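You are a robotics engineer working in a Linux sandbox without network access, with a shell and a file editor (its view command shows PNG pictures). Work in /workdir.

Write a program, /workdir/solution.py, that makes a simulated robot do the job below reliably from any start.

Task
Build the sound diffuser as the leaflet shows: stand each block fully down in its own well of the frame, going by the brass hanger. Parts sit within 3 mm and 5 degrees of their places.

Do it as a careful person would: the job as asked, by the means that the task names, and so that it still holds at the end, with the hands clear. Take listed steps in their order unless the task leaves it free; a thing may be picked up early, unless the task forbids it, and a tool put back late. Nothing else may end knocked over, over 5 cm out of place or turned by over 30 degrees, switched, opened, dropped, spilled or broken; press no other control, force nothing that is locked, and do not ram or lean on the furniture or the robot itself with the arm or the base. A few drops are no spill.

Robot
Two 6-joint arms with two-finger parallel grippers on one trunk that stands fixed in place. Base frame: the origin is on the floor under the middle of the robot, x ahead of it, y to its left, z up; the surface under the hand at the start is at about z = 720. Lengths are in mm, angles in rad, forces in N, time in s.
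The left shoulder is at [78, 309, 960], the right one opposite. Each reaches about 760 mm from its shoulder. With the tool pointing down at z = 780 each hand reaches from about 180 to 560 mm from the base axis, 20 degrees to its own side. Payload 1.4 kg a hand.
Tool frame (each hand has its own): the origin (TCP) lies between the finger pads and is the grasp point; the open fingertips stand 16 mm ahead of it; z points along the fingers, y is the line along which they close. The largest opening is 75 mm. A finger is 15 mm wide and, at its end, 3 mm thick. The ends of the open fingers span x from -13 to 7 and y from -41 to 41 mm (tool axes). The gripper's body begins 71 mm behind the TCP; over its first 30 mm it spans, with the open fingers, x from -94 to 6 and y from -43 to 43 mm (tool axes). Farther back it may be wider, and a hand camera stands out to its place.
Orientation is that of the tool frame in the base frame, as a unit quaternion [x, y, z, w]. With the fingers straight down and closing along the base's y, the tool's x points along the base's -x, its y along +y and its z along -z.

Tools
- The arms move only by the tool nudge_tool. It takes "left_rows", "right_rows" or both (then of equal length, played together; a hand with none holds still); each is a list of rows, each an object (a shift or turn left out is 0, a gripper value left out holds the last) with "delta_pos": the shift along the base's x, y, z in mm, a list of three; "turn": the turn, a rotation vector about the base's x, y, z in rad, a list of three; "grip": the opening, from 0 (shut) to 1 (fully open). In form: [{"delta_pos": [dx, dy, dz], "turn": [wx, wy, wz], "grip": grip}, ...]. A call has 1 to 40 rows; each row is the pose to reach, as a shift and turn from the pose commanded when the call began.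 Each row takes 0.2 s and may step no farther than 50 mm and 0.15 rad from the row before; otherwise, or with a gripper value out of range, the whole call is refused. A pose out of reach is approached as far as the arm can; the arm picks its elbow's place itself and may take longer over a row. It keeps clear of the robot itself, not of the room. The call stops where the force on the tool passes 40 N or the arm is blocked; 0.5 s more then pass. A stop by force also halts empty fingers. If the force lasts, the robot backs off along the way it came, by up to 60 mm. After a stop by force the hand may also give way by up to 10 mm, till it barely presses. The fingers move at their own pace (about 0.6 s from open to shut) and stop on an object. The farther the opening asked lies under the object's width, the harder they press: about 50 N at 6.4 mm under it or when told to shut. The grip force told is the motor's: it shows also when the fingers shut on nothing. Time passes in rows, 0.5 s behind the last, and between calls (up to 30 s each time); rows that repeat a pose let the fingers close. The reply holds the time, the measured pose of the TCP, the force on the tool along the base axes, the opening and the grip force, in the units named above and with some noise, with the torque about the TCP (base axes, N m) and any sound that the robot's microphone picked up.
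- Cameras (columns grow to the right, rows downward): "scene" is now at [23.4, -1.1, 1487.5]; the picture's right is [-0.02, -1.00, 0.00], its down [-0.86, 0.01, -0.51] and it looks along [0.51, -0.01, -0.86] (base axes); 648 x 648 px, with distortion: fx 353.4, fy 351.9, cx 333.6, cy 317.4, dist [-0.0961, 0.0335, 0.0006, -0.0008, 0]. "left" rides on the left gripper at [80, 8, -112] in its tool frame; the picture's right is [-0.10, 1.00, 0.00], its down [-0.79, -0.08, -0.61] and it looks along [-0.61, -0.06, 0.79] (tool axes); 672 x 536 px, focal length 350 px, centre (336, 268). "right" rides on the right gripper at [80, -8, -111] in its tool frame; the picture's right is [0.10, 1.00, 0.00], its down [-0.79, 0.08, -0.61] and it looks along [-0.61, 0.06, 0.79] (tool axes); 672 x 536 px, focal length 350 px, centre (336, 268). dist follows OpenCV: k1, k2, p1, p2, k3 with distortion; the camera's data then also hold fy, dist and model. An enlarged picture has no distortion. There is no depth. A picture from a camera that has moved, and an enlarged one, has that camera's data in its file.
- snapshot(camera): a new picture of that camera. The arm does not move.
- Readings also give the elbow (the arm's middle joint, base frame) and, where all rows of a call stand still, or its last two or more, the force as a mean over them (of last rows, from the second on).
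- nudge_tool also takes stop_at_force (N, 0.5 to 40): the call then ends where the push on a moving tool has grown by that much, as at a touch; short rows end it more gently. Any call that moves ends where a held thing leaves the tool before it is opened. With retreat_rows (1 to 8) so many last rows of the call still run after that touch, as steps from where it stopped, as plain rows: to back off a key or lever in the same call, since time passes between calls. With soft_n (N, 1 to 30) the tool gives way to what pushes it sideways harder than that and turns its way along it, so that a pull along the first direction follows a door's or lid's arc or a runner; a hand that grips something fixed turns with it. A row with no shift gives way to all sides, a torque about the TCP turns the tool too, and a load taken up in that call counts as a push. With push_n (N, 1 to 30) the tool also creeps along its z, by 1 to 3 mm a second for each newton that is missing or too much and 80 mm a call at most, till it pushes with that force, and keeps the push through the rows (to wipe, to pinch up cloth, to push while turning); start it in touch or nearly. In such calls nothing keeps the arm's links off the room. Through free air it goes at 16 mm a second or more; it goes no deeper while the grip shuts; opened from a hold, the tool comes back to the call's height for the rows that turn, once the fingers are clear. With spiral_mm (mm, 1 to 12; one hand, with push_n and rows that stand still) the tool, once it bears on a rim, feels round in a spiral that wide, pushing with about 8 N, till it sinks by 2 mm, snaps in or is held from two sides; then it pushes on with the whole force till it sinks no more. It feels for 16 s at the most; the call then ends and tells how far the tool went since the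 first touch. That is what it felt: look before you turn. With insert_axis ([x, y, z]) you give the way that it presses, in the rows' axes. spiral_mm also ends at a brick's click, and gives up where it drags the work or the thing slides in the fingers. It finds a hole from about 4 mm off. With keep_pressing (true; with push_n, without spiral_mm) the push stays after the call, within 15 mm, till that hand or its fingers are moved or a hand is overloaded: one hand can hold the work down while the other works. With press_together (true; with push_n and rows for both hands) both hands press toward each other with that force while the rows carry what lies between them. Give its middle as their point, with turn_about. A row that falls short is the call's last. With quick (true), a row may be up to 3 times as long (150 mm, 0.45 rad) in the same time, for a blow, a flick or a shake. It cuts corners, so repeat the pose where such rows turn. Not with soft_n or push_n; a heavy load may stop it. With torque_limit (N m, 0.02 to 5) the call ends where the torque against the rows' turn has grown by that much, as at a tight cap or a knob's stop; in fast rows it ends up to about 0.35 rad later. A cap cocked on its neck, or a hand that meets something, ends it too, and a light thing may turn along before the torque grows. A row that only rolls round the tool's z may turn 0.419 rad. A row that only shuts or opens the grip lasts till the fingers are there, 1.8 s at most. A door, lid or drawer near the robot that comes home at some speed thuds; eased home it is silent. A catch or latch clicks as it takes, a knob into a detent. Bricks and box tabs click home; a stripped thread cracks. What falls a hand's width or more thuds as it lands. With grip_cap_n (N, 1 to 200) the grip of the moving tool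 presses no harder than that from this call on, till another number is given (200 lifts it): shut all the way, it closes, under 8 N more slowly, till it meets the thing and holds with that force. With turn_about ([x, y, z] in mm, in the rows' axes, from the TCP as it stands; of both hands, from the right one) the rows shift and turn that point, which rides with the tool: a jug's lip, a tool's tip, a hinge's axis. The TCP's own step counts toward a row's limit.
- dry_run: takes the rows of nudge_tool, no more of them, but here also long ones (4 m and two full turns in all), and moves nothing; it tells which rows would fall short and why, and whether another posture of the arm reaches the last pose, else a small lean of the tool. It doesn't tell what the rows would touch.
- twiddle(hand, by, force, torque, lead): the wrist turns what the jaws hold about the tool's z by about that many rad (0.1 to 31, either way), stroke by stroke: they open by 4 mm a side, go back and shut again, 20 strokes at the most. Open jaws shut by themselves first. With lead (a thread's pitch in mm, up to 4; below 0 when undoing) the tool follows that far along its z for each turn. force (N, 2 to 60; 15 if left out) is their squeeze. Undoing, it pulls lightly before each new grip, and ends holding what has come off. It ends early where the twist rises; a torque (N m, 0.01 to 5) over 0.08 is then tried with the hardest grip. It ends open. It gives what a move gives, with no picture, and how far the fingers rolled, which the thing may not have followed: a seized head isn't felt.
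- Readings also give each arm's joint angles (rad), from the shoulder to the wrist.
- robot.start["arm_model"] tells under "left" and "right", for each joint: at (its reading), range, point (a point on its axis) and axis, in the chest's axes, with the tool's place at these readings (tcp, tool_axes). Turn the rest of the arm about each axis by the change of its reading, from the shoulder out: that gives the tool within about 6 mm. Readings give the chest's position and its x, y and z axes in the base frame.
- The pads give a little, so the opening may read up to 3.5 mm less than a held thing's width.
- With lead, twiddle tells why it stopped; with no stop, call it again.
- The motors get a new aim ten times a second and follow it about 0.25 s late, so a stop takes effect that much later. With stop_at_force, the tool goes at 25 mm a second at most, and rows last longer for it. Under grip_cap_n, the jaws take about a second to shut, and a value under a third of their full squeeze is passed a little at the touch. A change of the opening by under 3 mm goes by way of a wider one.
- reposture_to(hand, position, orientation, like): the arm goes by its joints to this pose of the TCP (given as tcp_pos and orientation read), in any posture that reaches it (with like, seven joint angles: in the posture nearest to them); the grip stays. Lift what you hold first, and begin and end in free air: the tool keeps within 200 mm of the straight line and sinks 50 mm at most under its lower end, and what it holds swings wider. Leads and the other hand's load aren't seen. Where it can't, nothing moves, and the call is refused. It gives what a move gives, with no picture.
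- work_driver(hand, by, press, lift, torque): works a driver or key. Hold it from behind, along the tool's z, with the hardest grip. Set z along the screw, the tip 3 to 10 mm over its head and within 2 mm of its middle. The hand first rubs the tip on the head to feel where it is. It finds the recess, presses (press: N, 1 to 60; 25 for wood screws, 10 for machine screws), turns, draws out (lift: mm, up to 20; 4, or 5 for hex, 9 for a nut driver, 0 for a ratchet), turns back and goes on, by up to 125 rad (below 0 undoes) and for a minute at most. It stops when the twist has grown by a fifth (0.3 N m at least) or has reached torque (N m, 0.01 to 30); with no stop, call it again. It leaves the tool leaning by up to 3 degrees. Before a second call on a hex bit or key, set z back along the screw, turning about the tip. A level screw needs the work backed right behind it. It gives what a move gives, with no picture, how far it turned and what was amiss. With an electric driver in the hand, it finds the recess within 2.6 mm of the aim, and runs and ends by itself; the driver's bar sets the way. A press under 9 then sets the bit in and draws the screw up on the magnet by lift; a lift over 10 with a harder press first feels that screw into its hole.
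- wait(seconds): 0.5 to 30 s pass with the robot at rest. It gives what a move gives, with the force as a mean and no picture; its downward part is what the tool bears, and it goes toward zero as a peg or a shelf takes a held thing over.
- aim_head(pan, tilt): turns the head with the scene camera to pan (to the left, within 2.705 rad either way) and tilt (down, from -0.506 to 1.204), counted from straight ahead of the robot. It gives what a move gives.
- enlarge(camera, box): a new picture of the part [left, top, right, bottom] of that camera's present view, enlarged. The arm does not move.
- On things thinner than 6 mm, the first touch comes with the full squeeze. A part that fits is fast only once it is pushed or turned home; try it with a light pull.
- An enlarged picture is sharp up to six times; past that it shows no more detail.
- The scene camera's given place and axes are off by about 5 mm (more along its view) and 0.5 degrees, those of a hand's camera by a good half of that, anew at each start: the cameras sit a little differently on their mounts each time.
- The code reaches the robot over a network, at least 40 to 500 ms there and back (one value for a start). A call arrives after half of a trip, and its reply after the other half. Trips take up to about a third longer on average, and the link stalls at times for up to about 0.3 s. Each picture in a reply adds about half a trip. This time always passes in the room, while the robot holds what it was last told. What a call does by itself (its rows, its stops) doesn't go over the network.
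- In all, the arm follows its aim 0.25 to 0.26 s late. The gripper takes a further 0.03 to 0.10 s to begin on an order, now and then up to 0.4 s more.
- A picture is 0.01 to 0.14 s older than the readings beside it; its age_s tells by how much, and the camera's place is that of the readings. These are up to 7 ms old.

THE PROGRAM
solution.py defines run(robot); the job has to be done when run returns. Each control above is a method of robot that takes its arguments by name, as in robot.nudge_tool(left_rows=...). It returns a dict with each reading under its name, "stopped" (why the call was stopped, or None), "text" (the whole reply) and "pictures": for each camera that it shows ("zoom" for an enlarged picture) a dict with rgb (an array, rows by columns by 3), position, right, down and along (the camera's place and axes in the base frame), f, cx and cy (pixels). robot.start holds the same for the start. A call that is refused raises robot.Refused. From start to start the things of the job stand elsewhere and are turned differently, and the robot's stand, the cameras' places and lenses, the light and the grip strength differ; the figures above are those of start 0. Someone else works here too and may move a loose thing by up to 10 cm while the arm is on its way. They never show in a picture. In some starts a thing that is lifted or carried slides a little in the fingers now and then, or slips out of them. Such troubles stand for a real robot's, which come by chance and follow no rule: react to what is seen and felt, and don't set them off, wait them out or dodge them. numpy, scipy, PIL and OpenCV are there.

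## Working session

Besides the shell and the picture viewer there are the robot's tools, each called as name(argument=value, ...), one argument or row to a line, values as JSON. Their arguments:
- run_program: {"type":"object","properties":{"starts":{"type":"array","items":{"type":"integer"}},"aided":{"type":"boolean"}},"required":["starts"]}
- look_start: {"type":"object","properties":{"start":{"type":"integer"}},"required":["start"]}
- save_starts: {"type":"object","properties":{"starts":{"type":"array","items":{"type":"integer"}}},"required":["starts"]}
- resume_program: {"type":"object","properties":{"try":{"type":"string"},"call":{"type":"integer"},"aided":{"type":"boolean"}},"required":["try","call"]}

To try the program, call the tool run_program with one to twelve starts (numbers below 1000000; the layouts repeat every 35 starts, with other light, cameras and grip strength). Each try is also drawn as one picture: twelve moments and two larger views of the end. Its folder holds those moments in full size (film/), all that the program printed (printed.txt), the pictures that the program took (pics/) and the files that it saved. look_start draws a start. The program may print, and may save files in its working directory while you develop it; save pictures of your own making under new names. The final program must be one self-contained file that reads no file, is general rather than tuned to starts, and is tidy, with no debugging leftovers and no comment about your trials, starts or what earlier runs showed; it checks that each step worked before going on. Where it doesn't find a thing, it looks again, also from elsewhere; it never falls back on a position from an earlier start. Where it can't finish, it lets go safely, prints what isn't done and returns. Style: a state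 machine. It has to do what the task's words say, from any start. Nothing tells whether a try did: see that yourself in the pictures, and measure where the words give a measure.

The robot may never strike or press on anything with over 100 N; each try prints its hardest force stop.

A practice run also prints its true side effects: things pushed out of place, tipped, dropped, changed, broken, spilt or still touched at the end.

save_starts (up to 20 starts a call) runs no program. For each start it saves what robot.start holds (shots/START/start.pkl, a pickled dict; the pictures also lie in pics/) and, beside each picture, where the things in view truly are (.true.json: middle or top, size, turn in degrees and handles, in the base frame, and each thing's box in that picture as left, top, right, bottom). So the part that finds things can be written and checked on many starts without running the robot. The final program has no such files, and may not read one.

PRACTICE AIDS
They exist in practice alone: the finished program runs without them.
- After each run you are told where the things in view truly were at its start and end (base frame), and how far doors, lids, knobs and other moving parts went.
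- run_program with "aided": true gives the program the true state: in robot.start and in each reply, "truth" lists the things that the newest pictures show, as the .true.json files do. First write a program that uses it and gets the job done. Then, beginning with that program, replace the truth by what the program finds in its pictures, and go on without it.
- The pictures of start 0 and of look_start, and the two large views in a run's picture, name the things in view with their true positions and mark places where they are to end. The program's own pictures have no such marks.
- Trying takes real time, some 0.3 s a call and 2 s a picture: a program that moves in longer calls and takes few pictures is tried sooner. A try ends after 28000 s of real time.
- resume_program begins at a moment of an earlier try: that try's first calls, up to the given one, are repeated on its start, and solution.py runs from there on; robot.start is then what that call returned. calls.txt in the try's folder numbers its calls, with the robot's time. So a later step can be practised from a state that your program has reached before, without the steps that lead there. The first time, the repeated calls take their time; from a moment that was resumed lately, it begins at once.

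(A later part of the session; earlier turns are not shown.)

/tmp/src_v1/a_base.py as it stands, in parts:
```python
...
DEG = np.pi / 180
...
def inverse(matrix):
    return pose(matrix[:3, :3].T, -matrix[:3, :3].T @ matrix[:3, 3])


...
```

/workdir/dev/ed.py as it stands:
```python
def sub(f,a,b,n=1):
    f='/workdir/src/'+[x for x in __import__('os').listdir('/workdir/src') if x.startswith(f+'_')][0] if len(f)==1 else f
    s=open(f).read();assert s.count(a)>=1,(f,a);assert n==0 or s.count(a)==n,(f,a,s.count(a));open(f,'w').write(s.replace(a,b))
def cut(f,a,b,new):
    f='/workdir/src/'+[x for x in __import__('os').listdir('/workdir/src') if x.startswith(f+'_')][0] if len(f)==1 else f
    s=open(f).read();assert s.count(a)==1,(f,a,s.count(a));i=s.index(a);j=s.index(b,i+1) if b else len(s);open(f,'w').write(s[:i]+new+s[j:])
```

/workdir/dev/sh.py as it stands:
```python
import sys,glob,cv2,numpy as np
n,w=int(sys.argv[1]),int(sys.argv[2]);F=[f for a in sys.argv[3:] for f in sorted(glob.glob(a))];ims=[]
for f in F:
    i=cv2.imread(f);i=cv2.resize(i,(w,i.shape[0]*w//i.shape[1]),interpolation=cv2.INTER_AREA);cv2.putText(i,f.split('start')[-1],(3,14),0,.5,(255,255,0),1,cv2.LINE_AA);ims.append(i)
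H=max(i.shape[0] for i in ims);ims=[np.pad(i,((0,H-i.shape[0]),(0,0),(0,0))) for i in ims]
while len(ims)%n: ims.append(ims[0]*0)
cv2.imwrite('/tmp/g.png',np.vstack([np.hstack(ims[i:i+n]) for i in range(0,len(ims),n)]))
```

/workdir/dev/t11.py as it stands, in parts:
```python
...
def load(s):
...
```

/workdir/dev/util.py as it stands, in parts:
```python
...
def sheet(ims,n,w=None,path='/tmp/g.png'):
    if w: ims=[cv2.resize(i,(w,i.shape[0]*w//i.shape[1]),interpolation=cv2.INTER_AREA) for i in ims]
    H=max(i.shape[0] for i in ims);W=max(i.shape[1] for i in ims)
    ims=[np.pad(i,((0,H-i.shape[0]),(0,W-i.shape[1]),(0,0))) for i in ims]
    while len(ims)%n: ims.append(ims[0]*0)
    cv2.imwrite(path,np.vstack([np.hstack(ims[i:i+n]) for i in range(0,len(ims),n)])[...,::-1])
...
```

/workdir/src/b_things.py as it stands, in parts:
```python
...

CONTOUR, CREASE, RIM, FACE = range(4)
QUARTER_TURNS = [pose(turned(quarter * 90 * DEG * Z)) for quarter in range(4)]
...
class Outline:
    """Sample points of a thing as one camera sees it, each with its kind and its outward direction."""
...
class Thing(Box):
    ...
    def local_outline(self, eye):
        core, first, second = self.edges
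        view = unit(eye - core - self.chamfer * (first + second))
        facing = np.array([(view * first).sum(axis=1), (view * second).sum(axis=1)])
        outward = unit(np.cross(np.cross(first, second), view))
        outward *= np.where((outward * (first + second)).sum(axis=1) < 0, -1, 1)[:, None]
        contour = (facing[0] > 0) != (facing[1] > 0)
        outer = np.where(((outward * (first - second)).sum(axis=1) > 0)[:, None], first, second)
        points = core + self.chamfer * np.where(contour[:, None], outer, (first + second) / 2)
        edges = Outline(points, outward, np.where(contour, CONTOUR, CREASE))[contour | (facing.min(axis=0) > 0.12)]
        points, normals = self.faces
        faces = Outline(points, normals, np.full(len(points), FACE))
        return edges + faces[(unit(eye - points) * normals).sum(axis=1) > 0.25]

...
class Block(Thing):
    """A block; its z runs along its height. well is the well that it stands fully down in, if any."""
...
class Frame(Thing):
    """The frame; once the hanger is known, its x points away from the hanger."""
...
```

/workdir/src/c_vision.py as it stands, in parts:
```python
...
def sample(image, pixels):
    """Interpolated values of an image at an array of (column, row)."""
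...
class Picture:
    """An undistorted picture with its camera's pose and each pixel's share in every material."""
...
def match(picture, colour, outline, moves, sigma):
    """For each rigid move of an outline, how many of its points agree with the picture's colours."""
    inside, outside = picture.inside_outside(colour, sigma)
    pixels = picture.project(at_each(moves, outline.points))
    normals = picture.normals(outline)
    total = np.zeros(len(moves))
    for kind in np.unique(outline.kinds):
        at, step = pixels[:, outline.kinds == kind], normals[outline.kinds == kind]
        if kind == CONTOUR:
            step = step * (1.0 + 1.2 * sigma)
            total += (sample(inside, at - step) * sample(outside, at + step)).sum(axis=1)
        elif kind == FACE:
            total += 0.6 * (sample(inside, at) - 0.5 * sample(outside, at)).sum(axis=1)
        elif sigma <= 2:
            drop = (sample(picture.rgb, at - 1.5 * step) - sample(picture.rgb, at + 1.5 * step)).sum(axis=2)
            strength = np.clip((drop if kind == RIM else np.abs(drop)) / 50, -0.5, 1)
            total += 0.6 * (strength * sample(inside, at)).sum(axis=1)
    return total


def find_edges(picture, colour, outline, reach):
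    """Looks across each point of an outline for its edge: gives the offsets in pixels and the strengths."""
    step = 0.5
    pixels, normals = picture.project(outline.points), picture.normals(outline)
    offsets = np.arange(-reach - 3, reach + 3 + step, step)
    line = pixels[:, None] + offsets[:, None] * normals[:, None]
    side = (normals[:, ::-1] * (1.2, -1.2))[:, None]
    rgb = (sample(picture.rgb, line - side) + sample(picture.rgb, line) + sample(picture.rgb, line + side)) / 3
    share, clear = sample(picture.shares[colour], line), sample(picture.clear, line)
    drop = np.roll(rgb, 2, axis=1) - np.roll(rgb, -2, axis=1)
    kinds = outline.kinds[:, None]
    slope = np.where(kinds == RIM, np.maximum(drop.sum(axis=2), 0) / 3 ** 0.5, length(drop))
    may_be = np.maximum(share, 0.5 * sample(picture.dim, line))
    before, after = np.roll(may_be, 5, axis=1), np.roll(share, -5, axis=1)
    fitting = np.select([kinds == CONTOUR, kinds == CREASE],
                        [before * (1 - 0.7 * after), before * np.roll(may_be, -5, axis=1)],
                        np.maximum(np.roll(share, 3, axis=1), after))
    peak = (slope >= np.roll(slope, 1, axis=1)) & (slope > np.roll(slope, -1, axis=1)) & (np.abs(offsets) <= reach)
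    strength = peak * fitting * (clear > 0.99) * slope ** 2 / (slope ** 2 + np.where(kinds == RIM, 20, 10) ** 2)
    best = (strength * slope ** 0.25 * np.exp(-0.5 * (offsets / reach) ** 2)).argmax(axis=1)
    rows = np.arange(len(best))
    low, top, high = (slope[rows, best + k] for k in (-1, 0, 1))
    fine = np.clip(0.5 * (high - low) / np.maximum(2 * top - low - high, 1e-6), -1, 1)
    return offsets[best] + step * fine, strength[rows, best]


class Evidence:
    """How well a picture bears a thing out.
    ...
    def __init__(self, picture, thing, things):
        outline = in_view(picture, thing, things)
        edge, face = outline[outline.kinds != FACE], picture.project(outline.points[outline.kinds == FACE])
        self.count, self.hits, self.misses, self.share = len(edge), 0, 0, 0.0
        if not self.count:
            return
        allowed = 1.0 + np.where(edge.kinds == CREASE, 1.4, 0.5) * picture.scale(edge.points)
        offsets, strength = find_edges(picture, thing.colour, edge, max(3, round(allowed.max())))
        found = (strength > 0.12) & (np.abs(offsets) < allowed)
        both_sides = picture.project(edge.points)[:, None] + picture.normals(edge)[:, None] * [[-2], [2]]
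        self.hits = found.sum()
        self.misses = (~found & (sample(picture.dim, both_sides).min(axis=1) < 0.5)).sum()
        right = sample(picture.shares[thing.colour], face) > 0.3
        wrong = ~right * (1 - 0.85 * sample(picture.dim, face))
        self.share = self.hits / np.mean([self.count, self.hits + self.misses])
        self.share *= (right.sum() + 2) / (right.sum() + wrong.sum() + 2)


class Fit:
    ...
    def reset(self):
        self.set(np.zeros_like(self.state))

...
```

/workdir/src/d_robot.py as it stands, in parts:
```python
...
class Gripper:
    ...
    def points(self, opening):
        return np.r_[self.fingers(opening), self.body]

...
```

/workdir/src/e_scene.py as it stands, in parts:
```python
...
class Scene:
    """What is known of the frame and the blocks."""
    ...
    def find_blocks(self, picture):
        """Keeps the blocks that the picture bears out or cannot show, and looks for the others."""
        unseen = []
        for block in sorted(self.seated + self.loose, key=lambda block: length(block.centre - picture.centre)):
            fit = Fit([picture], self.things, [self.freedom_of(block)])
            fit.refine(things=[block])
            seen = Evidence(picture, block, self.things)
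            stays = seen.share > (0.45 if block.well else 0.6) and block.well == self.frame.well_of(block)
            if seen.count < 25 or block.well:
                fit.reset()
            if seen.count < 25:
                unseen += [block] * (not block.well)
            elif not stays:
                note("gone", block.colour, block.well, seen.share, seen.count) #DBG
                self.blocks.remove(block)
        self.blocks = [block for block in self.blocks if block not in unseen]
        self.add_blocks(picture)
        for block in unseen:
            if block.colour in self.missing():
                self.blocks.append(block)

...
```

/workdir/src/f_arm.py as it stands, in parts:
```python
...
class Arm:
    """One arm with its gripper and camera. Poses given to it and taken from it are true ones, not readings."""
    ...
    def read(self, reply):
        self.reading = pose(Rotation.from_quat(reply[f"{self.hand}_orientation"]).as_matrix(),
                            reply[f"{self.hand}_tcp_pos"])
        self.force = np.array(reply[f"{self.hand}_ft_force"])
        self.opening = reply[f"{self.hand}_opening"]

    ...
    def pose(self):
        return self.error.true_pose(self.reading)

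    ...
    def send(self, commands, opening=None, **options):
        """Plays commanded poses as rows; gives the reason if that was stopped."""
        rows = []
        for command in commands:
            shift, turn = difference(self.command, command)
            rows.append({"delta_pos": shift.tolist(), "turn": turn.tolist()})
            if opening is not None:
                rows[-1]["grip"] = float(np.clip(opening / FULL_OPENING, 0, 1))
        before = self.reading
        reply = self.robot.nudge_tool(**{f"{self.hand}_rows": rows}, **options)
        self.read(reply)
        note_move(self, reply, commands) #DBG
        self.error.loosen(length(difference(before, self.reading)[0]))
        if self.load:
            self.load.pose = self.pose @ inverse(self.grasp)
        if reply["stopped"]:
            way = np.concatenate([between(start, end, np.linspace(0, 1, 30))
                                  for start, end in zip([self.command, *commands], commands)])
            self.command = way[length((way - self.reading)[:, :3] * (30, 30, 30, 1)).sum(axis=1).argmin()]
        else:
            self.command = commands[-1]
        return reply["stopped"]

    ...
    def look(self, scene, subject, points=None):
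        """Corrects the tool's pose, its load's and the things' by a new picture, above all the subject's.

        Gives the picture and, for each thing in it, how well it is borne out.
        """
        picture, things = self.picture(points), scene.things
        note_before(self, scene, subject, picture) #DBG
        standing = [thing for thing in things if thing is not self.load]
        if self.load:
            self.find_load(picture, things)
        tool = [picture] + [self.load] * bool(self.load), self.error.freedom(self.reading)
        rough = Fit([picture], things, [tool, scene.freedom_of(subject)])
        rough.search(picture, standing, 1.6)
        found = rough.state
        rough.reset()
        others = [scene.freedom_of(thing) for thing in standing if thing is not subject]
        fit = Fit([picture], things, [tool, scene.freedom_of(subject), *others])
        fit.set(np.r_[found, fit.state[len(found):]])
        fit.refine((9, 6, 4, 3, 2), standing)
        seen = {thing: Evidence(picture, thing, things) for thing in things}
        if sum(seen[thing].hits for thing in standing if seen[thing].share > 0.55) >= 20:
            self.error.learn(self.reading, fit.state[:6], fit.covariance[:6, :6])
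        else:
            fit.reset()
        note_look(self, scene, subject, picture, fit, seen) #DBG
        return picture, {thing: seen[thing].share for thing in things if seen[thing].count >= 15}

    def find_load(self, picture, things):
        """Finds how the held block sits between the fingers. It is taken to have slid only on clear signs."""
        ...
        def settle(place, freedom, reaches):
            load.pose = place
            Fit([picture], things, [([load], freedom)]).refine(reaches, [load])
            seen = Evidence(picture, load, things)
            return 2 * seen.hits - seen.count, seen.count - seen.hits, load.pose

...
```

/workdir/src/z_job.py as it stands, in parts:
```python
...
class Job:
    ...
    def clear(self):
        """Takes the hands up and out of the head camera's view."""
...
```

View /tmp/g.png

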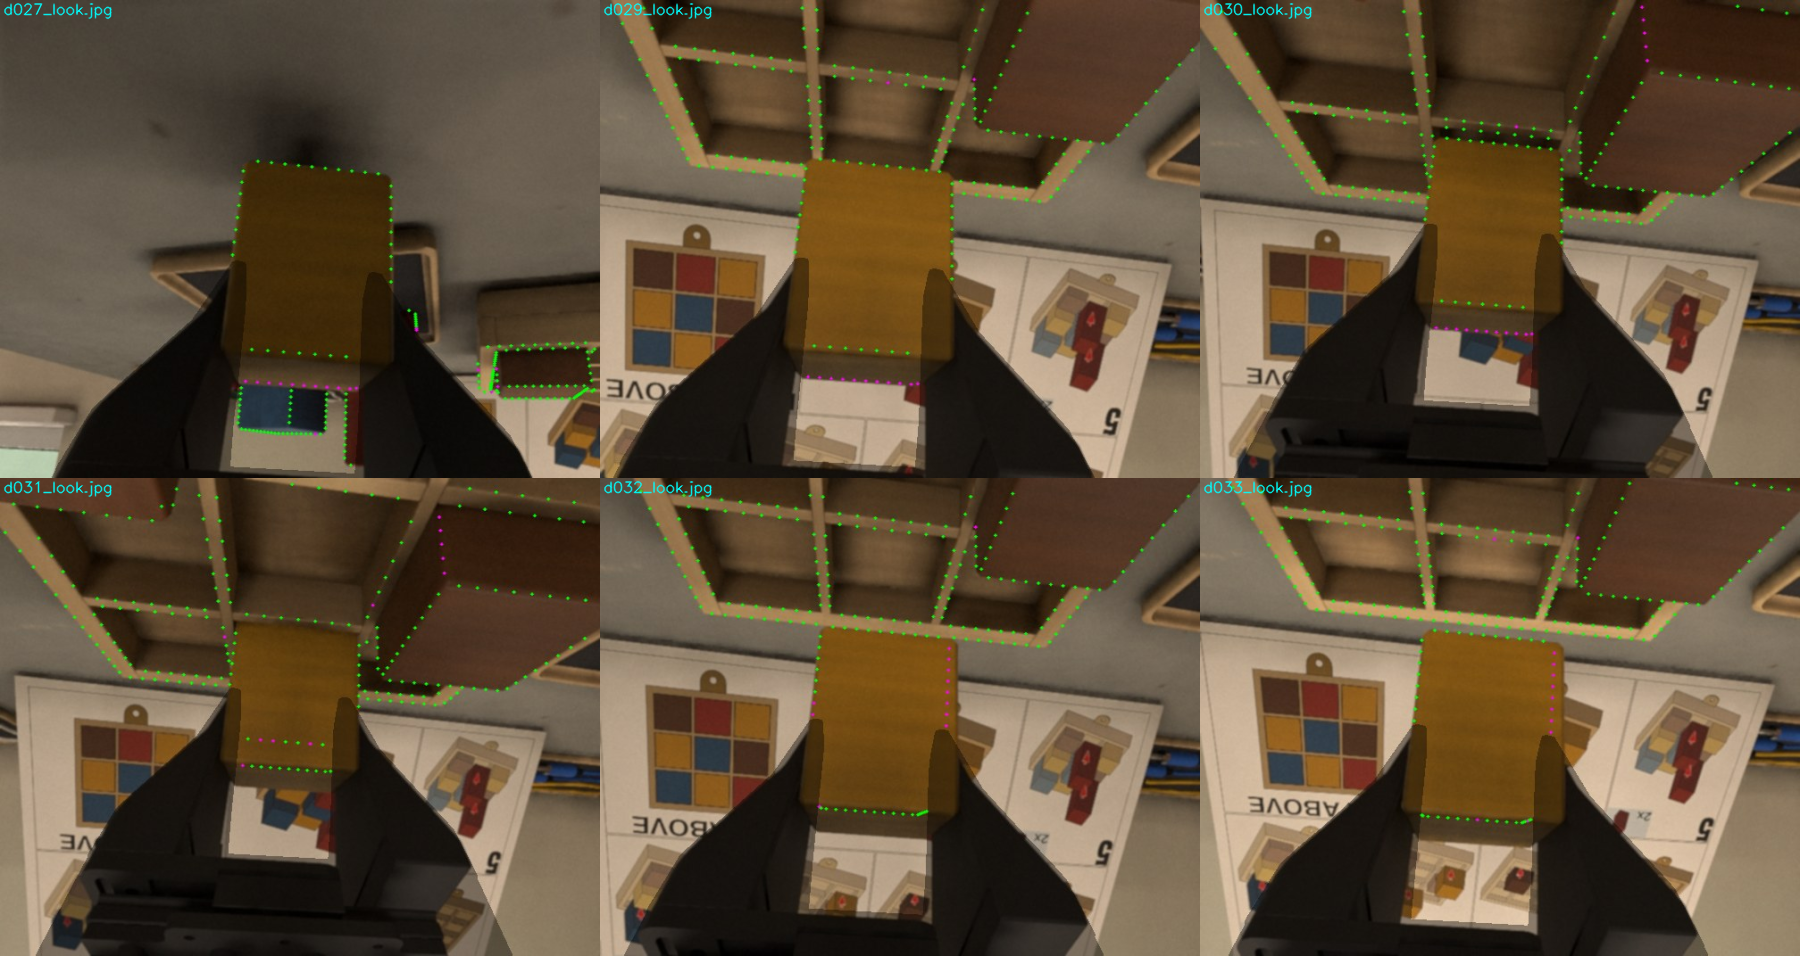

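```bash
cd /workdir; python3 - <<'E'
exec(open('dev/ed.py').read())
sub('b','CONTOUR, CREASE, RIM, FACE = range(4)','''# Kinds of points. A glancing one is on the contour of a face that is seen so flatly that it loses its colour.
CONTOUR, GLANCING, CREASE, RIM, FACE = range(5)
GLANCE = 0.4''')
sub('b','''        edges = Outline(points, outward, np.where(contour, CONTOUR, CREASE))[contour | (facing.min(axis=0) > 0.12)]
''','''        kinds = np.where(contour, np.where(facing.max(axis=0) < GLANCE, GLANCING, CONTOUR), CREASE)
        edges = Outline(points, outward, kinds)[contour | (facing.min(axis=0) > 0.12)]
''')
sub('b','.sum(axis=1) > 0.25]','.sum(axis=1) > GLANCE]')
sub('c','        if kind == CONTOUR:','        if kind in (CONTOUR, GLANCING):')
cut('c','    may_be = np.maximum','    peak = (slope','''    may_be = np.maximum(share, 0.5 * np.maximum(sample(picture.dim, line), kinds != CONTOUR))
    before, after = np.roll(may_be, 5, axis=1), np.roll(share, -5, axis=1)
    either = np.maximum(np.roll(share, 3, axis=1), after)
    fitting = np.select([kinds == RIM, kinds == CREASE], [either, either * before * np.roll(may_be, -5, axis=1)],
                        before * (1 - 0.7 * after))
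''')
sub('c','''self.count, self.hits, self.misses, self.share = len(edge), 0, 0, 0.0''','''self.count, self.hits, self.misses, self.share, self.merit = len(edge), 0, 0, 0.0, 0.0''')
sub('c','''        right = sample(picture.shares[thing''','''        self.merit = (found * np.minimum(2.5 * strength, 1)).sum() - self.misses
        right = sample(picture.shares[thing''')
sub('f','''        if self.load:
            self.find_load(picture, things)
''','')
sub('f','''        seen = {thing: Evidence(picture, thing, things) for thing in things}
''','''        seen = {thing: Evidence(picture, thing, things) for thing in standing}
''')
sub('f','''            fit.reset()
        note_look''','''            fit.reset()
        if self.load:
            self.find_load(picture, things)
            seen[self.load] = Evidence(picture, self.load, things)
        note_look''')
sub('f','return 2 * seen.hits - seen.count, seen.count - seen.hits, load.pose','return seen.merit, seen.count - seen.hits, load.pose')
E
cat > dev/rep.py <<'E'
exec(open('/workdir/dev/util.py').read())
note_before=note
START=pickle.load(open('/workdir/shots/1/start.pkl','rb'))
def records(run):
    f=open(f'/workdir/runs/{run}/rec.pkl','rb')
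    while True:
        try: yield pickle.load(f)
        except Exception: return
def pic_of(r):
    cam=r['cam0'];d=dict(rgb=cv2.imdecode(r['jpg'],1),right=cam[:3,0],down=cam[:3,1],along=cam[:3,2],position=cam[:3,3],f=r['f'],cx=r['middle'][0]+.5,cy=r['middle'][1]+.5,clear=cv2.imdecode(r['clear'],0).astype('f4'))
    p=Picture(d,r['table'])
    if r['kind']=='survey': p.rgb=d['rgb'].astype('f4')
    return p
def scene_of(lst):
    sc=Scene()
    for c,p,w,h in lst:
        if c=='wood': sc.frame=Frame(p)
        else: b=Block(c,p);b.well,b.held=w,h;sc.blocks.append(b)
    return sc
class _R: start=START
def arm_of(r,sc):
    a=Arm(_R,r['hand']);a.reading=a.command=r['reading'];a.error.mean,a.error.covariance=r['mean'],r['cov'];a.mount,a.opening,a.grasp,a.grasp_known,a.table=r['mount'],r['opening'],r['grasp'],r['known'],r['table']
    a.load=next((b for b in sc.blocks if b.held),None)
    def picture(points=None):
        p=pic_of(r);p.pose=a.pose@a.mount;return p
    a.picture=picture
    return a
def G(g): return np.r_[g[:3,3],np.arcsin(-g[2,0])/DEG].round(1)
E
cat > dev/r1.py <<'E'
exec(open('/workdir/dev/rep.py').read())
ev=[]
def note(*a): ev.append(a)
for run in sys.argv[1:]:
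    state=None;n=0;tr=0;drift=[]
    for r in records(run):
        if r['kind']!='look' or not any(t[3] for t in r['before']): continue
        sc=scene_of(r['after']);a=arm_of(r,sc);p=pic_of(r);p.pose=r['cam']
        a.error.true_pose=lambda x,t=r['tool']:t
        if r['state']=='GRASP': first=None
        else: a.grasp,a.grasp_known=state
        a.load.pose=a.pose@inverse(a.grasp);g0=a.grasp;ev.clear()
        a.find_load(p,sc.things);state=a.grasp,a.grasp_known;n+=1;tr+=bool(ev)
        if first is None or not a.grasp_known: first=a.grasp
        drift.append(G(a.grasp)-G(first))
        e=Evidence(p,a.load,sc.things)
        if not a.grasp_known or e.share<0.6: print('  ',run,r['n'],r['state'],a.load.colour,'SLID'*(not a.grasp_known),G(g0),G(a.grasp),'%.2f'%e.share,ev and np.r_[ev[0][1:3],ev[0][3]].round(0))
    print(run,n,'searches',tr,'drift',np.abs(drift).max(0) if drift else '')
E
cat > dev/par.sh <<'E'
export OMP_NUM_THREADS=1 OPENBLAS_NUM_THREADS=1; s=$1; shift; printf '%s\n' "$@" | xargs -P2 -n1 python3 $s
E
time bash dev/par.sh dev/r1.py $(cd runs; ls -d 011_*)
```

```text
   011_start0 86 INSERT yellow SLID [ 1.5  0.  10.1 28.6] [ 0.9  0.   9.6 31.1] 1.00 [25. 10. 34.  0.]
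011_start0 89 searches 2 drift [0.5 0.2 0.6 0.7]
011_start1 86 searches 0 drift [0.5 0.2 0.3 0.4]
   011_start13 36 INSERT yellow SLID [ 0.5 -0.1 10.  33.2] [ 1.1 -0.   8.5 42. ] 1.00 [ 1. 14. 26.  0.]
011_start13 32 searches 1 drift [1.  0.1 0.8 2.5]
011_start17 0 searches 0 drift 
   011_start14 22 INSERT brown SLID [-1.1 -0.2 12.3  5.2] [ 0.8  0.  10.5  1.3] 1.00 [33. 10. 47.  0.]
   011_start14 52 INSERT yellow  [-0.2 -0.2  8.9 50. ] [-0.2 -0.2  9.  50. ] 0.47 []
011_start14 31 searches 2 drift [0.4 0.1 0.9 2.5]
011_start18 62 searches 0 drift [0.6 0.2 0.8 0.4]
   011_start2 8 CARRY brown SLID [-0.9 -0.3 11.6 14. ] [-0.4 -0.2 25.5 11.4] 1.00 [-6. 29. 52.  0.]
   011_start2 19 GRASP brown SLID [ 0.4  0.  11.3  4.7] [ 0.2  0.  10.1  4.4] 0.97 [29.  9. 45.  1.]
   011_start2 55 INSERT yellow  [-1.4 -0.1  9.2 30.5] [-1.5 -0.1  9.1 30.4] 0.48 [-4. 23.  6. 22.]
   011_start2 56 INSERT yellow SLID [-1.5 -0.1  9.1 30.4] [-1.4 -0.2 13.4 26.5] 1.00 [-1. 17. 41.  0.]
   011_start2 61 CARRY yellow SLID [-1.3 -0.1 13.1 26.9] [-1.5 -0.1 15.8 22.3] 0.90 [10. 17. 48.  0.]
   011_start2 65 INSERT yellow SLID [-1.6 -0.1 15.5 23.2] [-2.  -0.1 17.4 21. ] 0.98 [18. 14. 49.  0.]
   011_start2 93 CARRY blue SLID [-0.1 -0.3 31.9 15.8] [-0.2 -0.4 35.7 14.1] 1.00 [41. 12. 62.  0.]
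   011_start2 139 CARRY red SLID [  2.8  -0.2  45.1 -61.7] [  2.4  -0.4  45.6 -57.2] 1.00 [-3. 34. 65.  0.]
011_start2 97 searches 9 drift [1.2 0.4 1.5 1.1]
   011_start3 61 CARRY yellow SLID [ 0.3  0.  11.4 20.6] [ 2.8  0.1 33.1  6.8] 0.69 [-5. 31. 38. 12.]
011_start3 84 searches 2 drift [0.6 0.2 0.5 1.5]
011_start4 70 searches 0 drift [0.4 0.2 0.7 0.6]
   011_start7 49 CARRY yellow SLID [0.3 0.1 8.3 9.2] [ 1.3  0.3 32.2  3.8] 0.88 [-8. 29. 55.  2.]
   011_start7 69 GRASP yellow SLID [ 9.6  0.  24.9 40.3] [ 7.   0.7 38.2 38.6] 1.00 [25.  8. 40.  0.]
   011_start7 153 INSERT red SLID [-1.  -0.1 27.1 50.6] [-1.9 -0.1 26.9 55.2] 1.00 [30. 10. 39.  0.]
011_start7 102 searches 3 drift [1.3 0.5 0.4 1.3]
011_start5 172 searches 2 drift [0.4 0.1 0.4 0.9]
   011_start9 30 CARRY yellow SLID [ 0.4 -0.  11.5 39.6] [-20.1   0.8  26.1  47.8] 0.60 [-8. 27.  4. 20.]
   011_start9 32 INSERT yellow SLID [-21.2   1.1  25.9  48.7] [-14.9   0.5  20.4  59.5] 0.71 [ 4. 21. 13. 10.]
   011_start9 33 INSERT yellow  [-14.9   0.5  20.4  59.5] [-14.6   0.4  20.3  59.7] 0.54 [ 3. 16.  4. 22.]
   011_start9 35 CARRY yellow  [-14.6   0.4  20.3  59.7] [-14.6   0.4  20.3  59.7] 0.42 [-6. 20. -2. 32.]
   011_start9 37 CARRY yellow SLID [-14.6   0.4  20.3  59.7] [-11.6   0.   18.8  45.6] 0.62 [-16.  24.  11.  17.]
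   011_start9 46 CARRY yellow SLID [ 0.8 -0.  10.4 33.9] [ 1.2  0.  15.1 25.2] 0.98 [-9. 26. 45.  1.]
   011_start9 57 CARRY yellow SLID [ 1.  -0.2 10.6 34.1] [ 1.4  0.  12.3 29.4] 1.00 [24.  9. 45.  0.]
   011_start9 90 CARRY yellow SLID [ 0.2 -0.1  9.8 34.2] [14.7 -0.3 40.8 27.2] 1.00 [-28.  36.  71.   0.]
   011_start9 103 CARRY yellow SLID [ 0.3 -0.  10.8 34.1] [ 0.1  0.  15.2 23.2] 0.94 [20. 11. 40.  3.]
   011_start9 127 INSERT yellow  [-0.4 -0.1  9.4 49.2] [-0.4 -0.1  9.4 49.2] 0.38 []
   011_start9 133 CARRY yellow SLID [-9.  -0.1  8.5 54.3] [-15.4  -0.2  13.1  62.4] 0.97 [-9. 19. 28.  1.]
011_start9 93 searches 13 drift [1.3 0.3 1.4 1.7]
real	1m17.381s
user	2m10.029s
sys	0m4.474s
```

```bash
cd /workdir; cat > dev/raw.py <<'E'
# raw.py ncols width run:n ...   raw recorded pictures
exec(open('/workdir/dev/rep.py').read())
ims=[]
for a in sys.argv[3:]:
    run,ns=a.split(':');ns=[int(x) for x in ns.split(',')]
    for r in records(run):
        if r['kind']!='move' and r['n'] in ns:
            im=cv2.imdecode(r['jpg'],1);cv2.putText(im,'%s %d'%(run[9:],r['n']),(4,22),0,.8,(0,255,255),2);ims.append(im)
sheet(ims,int(sys.argv[1]),int(sys.argv[2]))
E
python3 dev/raw.py 4 440 011_start2:54,55,7,8 011_start3:60,61 011_start9:29,30,32,127 011_start14:52,22; grep -A12 "d029 " runs/011_start9/log.txt | grep -v slid | cut -c1-200
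```

```text
 146 d029 s1.6 *wo98 *ye66 br78 re100 bl96 in [-0.4 -1.7 -0.2] G [0.2 0.0 11.7 39.8] ERR [0.7 -1.1 -1.0] t0
 146 == CARRY #88
 146 carry right yellow->(1, 0) (l40 d18.3 x0.2 dr0 c0.6)
 151 d030 s2.8 *wo100 *ye65 br100 re100 in [2.4 2.5 6.2] G [-19.1 0.8 24.5 49.9] foot [14.5 5.6 35.2] rot [0.4 9.0 0.6] Fz0 ERR [16.6 0.2 -8.1] t8
 151 == INSERT #90
 154 d031 s2.6 *wo91 *ye75 br91 in [-0.1 -1.8 -2.6] G [-11.0 0.7 27.5 47.2] foot [-15.8 -3.8 15.8] rot [0.2 0.2 0.7] Fz-2 ERR [8.7 0.2 -10.2] t14
 159 d032 s2.0 *wo100 *ye97 br100 in [-1.9 0.5 -1.8] G [0.5 -0.0 17.8 34.4] foot [-0.1 4.5 52.2] rot [0.3 -13.6 0.6] Fz1 ERR [1.2 0.2 0.4] t15
 162 d033 s0.0 *wo1 *ye68 br0 in [-0.0 0.0 0.0] G [1.2 -0.1 17.3 34.5] foot [-4.0 -6.1 36.6] rot [-1.9 -0.2 0.0] Fz-2 ERR [-27.7 -15.2 -49.4] t8
 162 == CLEAR #97
```

View /tmp/g.png

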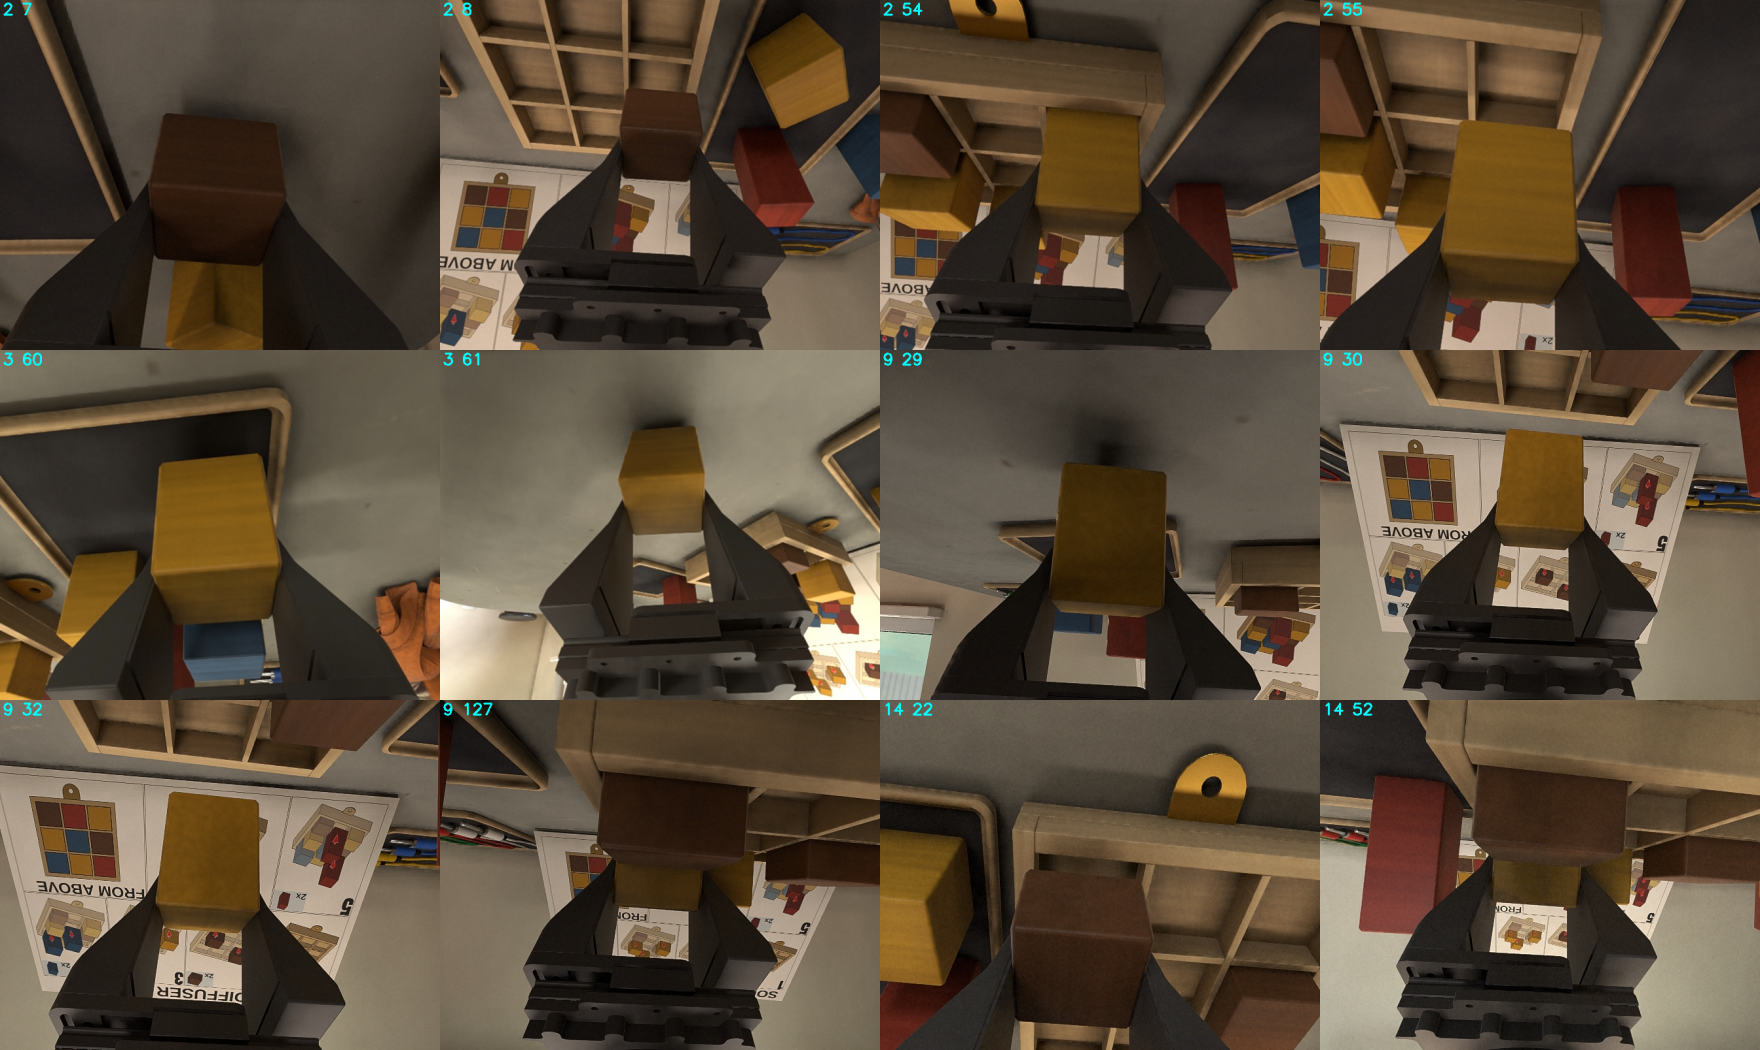

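```bash
cd /workdir; f() { grep -v -E "slid\?|stops so far|== (SURVEY|CHOOSE|CLEAR)" runs/011_start$1/log.txt | cut -c1-${2:-190}; }; f 14 | awk '$1>=250' | head -24; echo; f 18 | grep -E "d[0-9]+ \[|plan|STOP|gone|found" | tail -n +10 | head -20
```

```text
 251 d053 s1.3 wo100 br92 *ye96 ye78 re98 br100 in [-0.7 -0.2 -1.5] ERR [0.5 0.3 0.0] t0
 256 d054 [] [537.5 -133.1 738.0] 1362 wo95 br87w ye95w ye90w ye100 bl97 re99 bl96 re99 br98w
 256 plan left yellow->(-1, 1) (l50 d5.0 x9.0 dr0 c10.5)
 256 == CALIBRATE #148
 264 d055 s2.4 *wo96 ye95 bl100 bl95 re97 br83 in [2.9 6.8 -2.9]
 268 d056 s2.4 *wo95 br97 ye100 ye100 ye97 bl99 br89 in [2.1 1.7 -1.5]
 274 d057 s1.3 *wo96 br94 ye100 ye100 bl100 bl93 br97 in [1.1 0.8 -0.2]
 280 plan left yellow->(-1, 1) (l50 d5.0 x9.0 dr0 c10.3)
 280 == APPROACH #159
 287 d058 s1.7 wo99 br95 ye57 ye93 *ye79 bl100 re81 bl95 re100 br93 in [0.3 3.3 1.3] ERR [-1.0 1.6 0.1] t0
 291 d059 s0.8 wo100 br100 ye65 bl97 re100 bl95 re12 br85 in [0.8 0.9 0.2] ERR [-0.9 1.7 0.1] t0
 297 d060 [] [537.5 -133.1 738.0] 1362 wo95 br87w ye95w ye90w ye100 bl97 re98 bl96 re99 br100w
 297 plan left yellow->(-1, 1) (l50 d5.0 x9.0 dr0 c9.8)
 297 == APPROACH #168
 306 d061 s0.8 wo100 br92 ye34 ye90 *ye100 bl100 re78 bl79 re100 br93 in [0.5 1.0 0.1] ERR [-1.1 1.5 -0.0] t0
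 310 d062 s0.7 wo100 br100 ye63 bl100 re95 bl95 re16 br91 in [0.7 0.7 -0.1] ERR [-0.8 1.5 -0.0] t0
 316 d063 [] [537.5 -133.1 738.0] 1362 wo95 br87w ye94w ye91w ye100 bl97 re98 bl96 re99 br100w
 316 plan left yellow->(-1, 1) (l50 d5.0 x9.0 dr0 c9.8)
 316 == APPROACH #177
 326 d064 s0.7 wo100 br97 ye40 ye87 *ye100 bl97 re100 bl84 re100 br93 in [0.4 0.9 0.4] ERR [-1.4 0.9 -0.2] t0
 329 d065 s1.0 wo100 br100 ye63 bl100 re100 bl100 re46 br94 in [0.8 0.9 -0.3] ERR [-1.2 0.9 -0.2] t0
 335 d066 [] [537.5 -133.1 738.0] 1361 wo94 br85w ye95w ye90w ye100 bl97 re99 bl96 re99 br100w
 335 plan left yellow->(-1, 1) (l50 d5.0 x9.0 dr0 c9.6)
 335 == APPROACH #186

   5 d001 [] [604.3 -39.2 738.0] 1244 wo100 br94 ye100 ye99 br93 ye100 re99 bl98 bl98 re98
   5 plan left brown->(0, 1) (l45 d8.0 x0.0 dr4 c3.0)
  28 plan left brown->(0, 1) (l45 d8.0 x0.0 dr4 c3.0)
  67 d015 [] [604.3 -39.2 738.0] 1294 wo100 br96w ye100 ye99 br94 ye100 re98 bl99 bl98 re99
  67 plan right brown->(-1, -1) (l20 d5.0 x0.0 dr2 c4.1)
  86 plan right brown->(-1, -1) (l30 d5.0 x-9.0 dr2 c4.2)
 128 d029 [] [604.3 -39.2 738.0] 1294 wo99 br98w ye100 ye99 br99w ye100 re98 bl98 bl98 re98
 128 plan right yellow->(1, 0) (l50 d20.0 x0.0 dr0 c3.4)
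 171 d040 [] [604.3 -39.2 738.0] 1462 wo98 br98w ye92w ye100 br98w ye100 re98 bl98 bl98 re98
 171 plan right yellow->(0, -1) (l35 d20.0 x0.0 dr0 c0.9)
 261 d064 [] [584.9 -43.9 738.0] 1418 wo98 br95w ye100w ye64 br79w ye100 re98 bl98 bl97 re98
 261 plan right yellow->(0, -1) (l35 d20.0 x0.0 dr0 c0.8)
 352 gone yellow None 0.55 78
 352 found yellow [379.5 275.2 750.8] 0.00 None 0.93
 352 d088 [] [548.0 -46.2 738.0] 1252 wo98 br90w ye98w br96w ye98 re98 bl98 bl98 re100 ye98
 352 plan left yellow->(0, -1) (l45 d20.0 x0.0 dr0 c1.9)
 368 d091 [] [548.0 -46.2 738.0] 1249 wo99 br90w ye98w br95w ye98 re98 bl98 bl98 re98 ye98
 368 plan left yellow->(0, -1) (l45 d20.0 x0.0 dr0 c1.9)
 383 d094 [] [548.0 -46.2 738.0] 1252 wo98 br92w ye98w br94w ye100 re98 bl98 bl98 re97 ye98
 383 plan left yellow->(0, -1) (l45 d20.0 x0.0 dr0 c1.9)
```

```bash
cd /workdir; f() { grep -v -E "slid\?|stops so far|== (SURVEY|CHOOSE|CLEAR)" runs/011_start$1/log.txt | cut -c1-${2:-190}; }; f 18 | awk '$1>=185' | head -14;  f 18 | awk '$1>=353' | head -3; python3 dev/sh.py 3 600 runs/011_start14/d05[89]* runs/011_start18/d04[67]* runs/011_start18/d089* runs/011_start18/d090*
```

```text
 186 at grasp [-0.2 1.0 0.6 0.1 0.1 0.6]
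 189 d043 s1.1 *wo91 ye86 *ye65 br96 ye94 re95 bl95 bl100 in [-0.3 -0.9 -0.5] G [0.0 -0.0 10.9 34.2] ERR [-0.8 -1.5 0.1] t0
 189 == CARRY #122
 189 carry right yellow->(0, -1) (l34 d19.1 x0.0 dr0 c0.4)
 194 d044 s0.4 *wo99 br94 ye96 *ye63 re97 in [0.4 0.1 0.5] G [0.0 -0.0 10.9 34.3] foot [2.7 2.7 94.0] rot [0.4 -0.5 0.4] Fz-1 ERR [-0.6 -0.6 1.0] t0
 194 == INSERT #124
 198 d045 s0.4 *wo98 br80 ye100 *ye65 br100 in [-0.4 0.3 -0.1] G [0.1 -0.0 10.9 34.3] foot [-3.0 -0.5 53.8] rot [-0.3 0.6 0.1] Fz0 ERR [-1.0 -0.5 0.8] t1
 202 d046 s0.7 *wo98 br86 ye86 *ye88 br100 in [0.4 0.2 0.7] G [-5.2 0.1 18.2 46.2] foot [-5.4 0.8 -3.9] rot [0.0 12.1 -0.4] Fz0 ERR [0.7 -0.4 -7.5] t1
 207 d047 s1.1 *wo99 br89 ye97 *ye80 re100 in [-0.6 -0.4 -1.4] G [-18.1 1.0 18.2 48.9] foot [9.7 -1.6 47.7] rot [0.3 3.2 -0.2] Fz0 ERR [14.3 -0.9 -8.3] t11
 210 d048 s1.2 *wo100 br91 ye93 *ye71 in [0.5 0.1 0.9] G [-17.9 1.1 18.0 48.9] foot [0.8 -0.6 56.1] rot [0.1 -0.0 -0.1] Fz0 ERR [14.7 -0.8 -6.9] t14
 214 d049 s0.6 *wo98 br86 ye100 *ye74 br95 in [0.5 0.0 0.6] G [-17.9 1.2 17.9 48.9] foot [4.2 0.6 8.5] rot [0.3 -1.2 -0.1] Fz1 ERR [15.4 -1.7 -6.5] t15
 216 d050 s0.4 *wo99 br83 ye96 *ye76 br94 in [0.1 -0.0 0.2] G [-17.9 1.2 18.0 49.0] foot [4.5 0.4 6.7] rot [0.2 -1.2 0.1] Fz2 ERR [14.8 -1.8 -7.3] t15
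 218 d051 s0.7 *wo98 br76 ye100 *ye80 br95 in [0.2 -0.1 0.3] G [-17.9 1.2 18.0 49.0] foot [4.7 0.3 5.5] rot [-0.1 -0.9 -0.0] Fz2 ERR [15.0 -1.8 -6.5] t15
 221 d052 s0.6 *wo99 br68 ye96 *ye80 br84 in [0.1 0.1 0.3] G [-17.9 1.2 18.0 49.0] foot [4.1 0.2 6.5] rot [0.2 -1.1 -0.1] Fz2 ERR [15.3 -1.0 -6.5] t15
 360 d089 s1.2 wo92 br90 ye83 ye95 re87 bl91 re94 *ye83 in [-0.4 1.2 0.9] ERR [1.0 0.1 -0.4] t0
 363 d090 s0.4 wo88 br87 ye49 ye88 bl96 re100 *ye31 in [0.1 0.5 0.0] ERR [1.1 0.7 -0.6] t0
 368 d091 [] [548.0 -46.2 738.0] 1249 wo99 br90w ye98w br95w ye98 re98 bl98 bl98 re98 ye98
```

View /tmp/g.png

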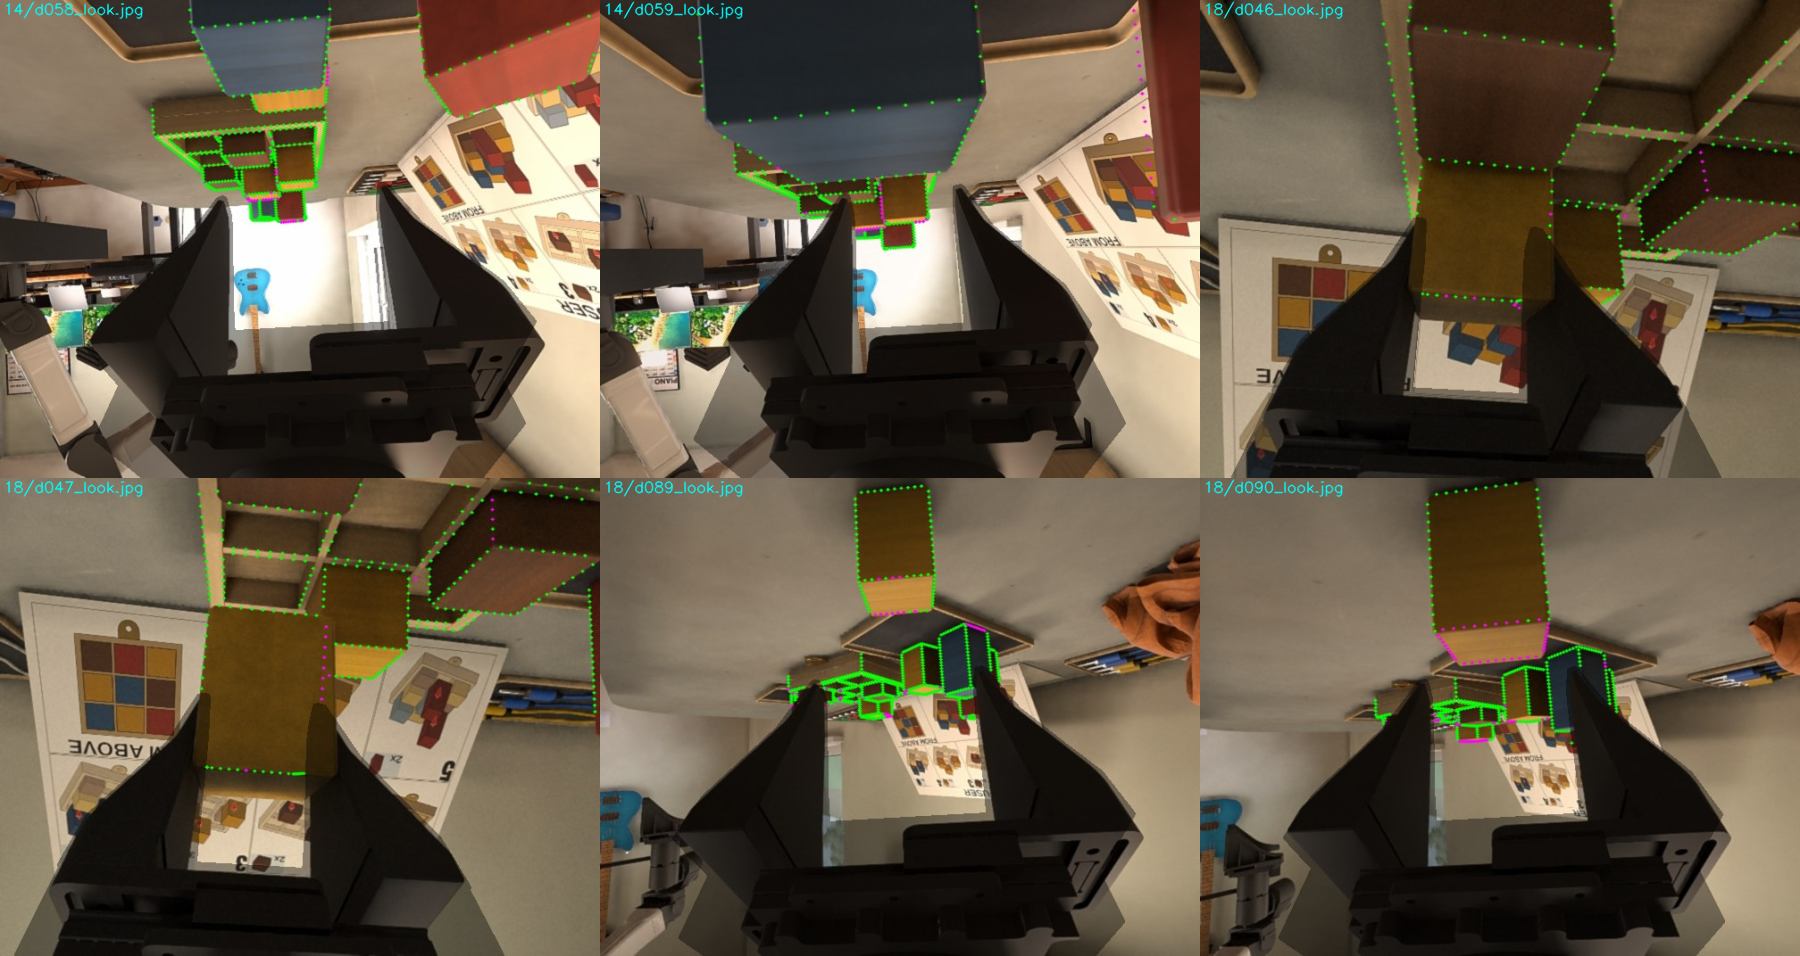

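```bash
cd /workdir; f() { grep -v -E "slid\?|stops so far|== (SURVEY|CHOOSE|CLEAR)" runs/011_start$1/log.txt | cut -c1-${2:-170}; }; for s in 2 3 7; do f $s | grep -B4 -A7 "left the tool" | grep -v "== [CA]"; echo; done; grep -h "blocked" runs/011*/log.txt | cut -c1-200; grep -l "blocked" runs/011*/log.txt
```

```text
 514 at grasp [0.1 -0.8 0.4 -0.1 -0.2 -0.2]
 518 d115 s0.0 *re99 in [-0.0 -0.0 0.0] G [1.0 -0.3 28.7 45.9] ERR [1.2 1.8 2.4] t0
 518 carry right red->(-1, 0) (l46 d21.3 x1.0 dr0 c1.0)
 520 STOP right 15 stopped in row 8 (right hand): the held thing left the tool; the commanded pose is now the [-0.5 0.7 -0.1] 0.00
 520 == RECOVER #311
 527 found red [533.2 25.9 745.1] 90.00 None 0.92
 527 d116 [] [515.4 -142.6 738.0] 1002 wo94 br91w ye96w ye95w ye88w br95w bl92w re94w bl95w re98
 527 plan right red->(-1, 0) (l-65 d5.0 x9.0 dr8 c7.7)
 535 d117 s0.8 br100 ye100 re82 *re87 in [1.0 -0.3 0.1] ERR [0.8 3.3 -3.3] t87
 538 d118 s1.1 br100 ye100 re100 *re84 in [0.3 -0.9 -1.1] ERR [0.3 2.0 -2.3] t87

 684 at grasp [-0.6 0.4 -1.7 0.3 0.1 0.0]
 687 d155 s0.0 *re100 in [0.0 0.0 0.0] G [1.0 0.1 40.3 50.6] ERR [-1.7 0.4 2.0] t0
 687 carry left red->(-1, 0) (l51 d9.7 x1.0 dr8 c2.7)
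 690 STOP left 11 stopped in row 8 (left hand): the held thing left the tool; the commanded pose is now the  [5.1 -0.3 1.4] 0.00
 690 == RECOVER #435
 695 found red [610.1 197.6 750.6] 90.00 None 0.88
 695 d156 [] [603.9 -61.0 738.0] 1629 wo94 br88w br100w ye98w ye98w bl99w re96w bl91w ye92w re93
 695 == GIVE_UP #440

 156 at grasp [-0.2 0.2 1.3 -0.2 -0.2 -0.3]
 159 d041 s1.4 *wo100 br100 *ye83 bl98 re60 in [-0.8 -0.7 -1.8] G [-0.6 -0.1 17.9 40.6] ERR [0.2 0.4 0.5] t0
 159 carry right yellow->(0, -1) (l41 d12.1 x-0.6 dr0 c0.6)
 162 STOP right 14 stopped in row 9 (right hand): the held thing left the tool; the commanded pose is now the [-4.3 -1.8 0.0] 0.00
 162 == RECOVER #113
 168 found yellow [554.3 72.8 751.9] 0.00 None 0.95
 168 d042 [] [550.9 -114.6 738.0] 1082 wo95 br91w ye94w ye96 br99w bl98 re98 re98 bl96 ye100
 168 plan left yellow->[350.   0. 750.] (l10 d20.0 x0.0 dr0 c2.6)
 175 d043 s1.7 *wo96 br94 ye100 br91 bl85 re100 re98 ye98 in [8.3 -2.0 0.6]
 178 d044 s1.3 *wo96 br93 ye98 br89 bl100 re96 re84 ye98 in [-0.3 1.5 -0.6]

 277 STOP left 7 stopped in row 3 (left hand): the arm was blocked (hand on the robot's body); the commande [2.5 0.7 8.5] 44.40
 278 STOP left 6 stopped in row 3 (left hand): the arm was blocked (hand on the robot's body); the commande [5.6 1.5 1.0] 44.40
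runs/011_start7/log.txt
```

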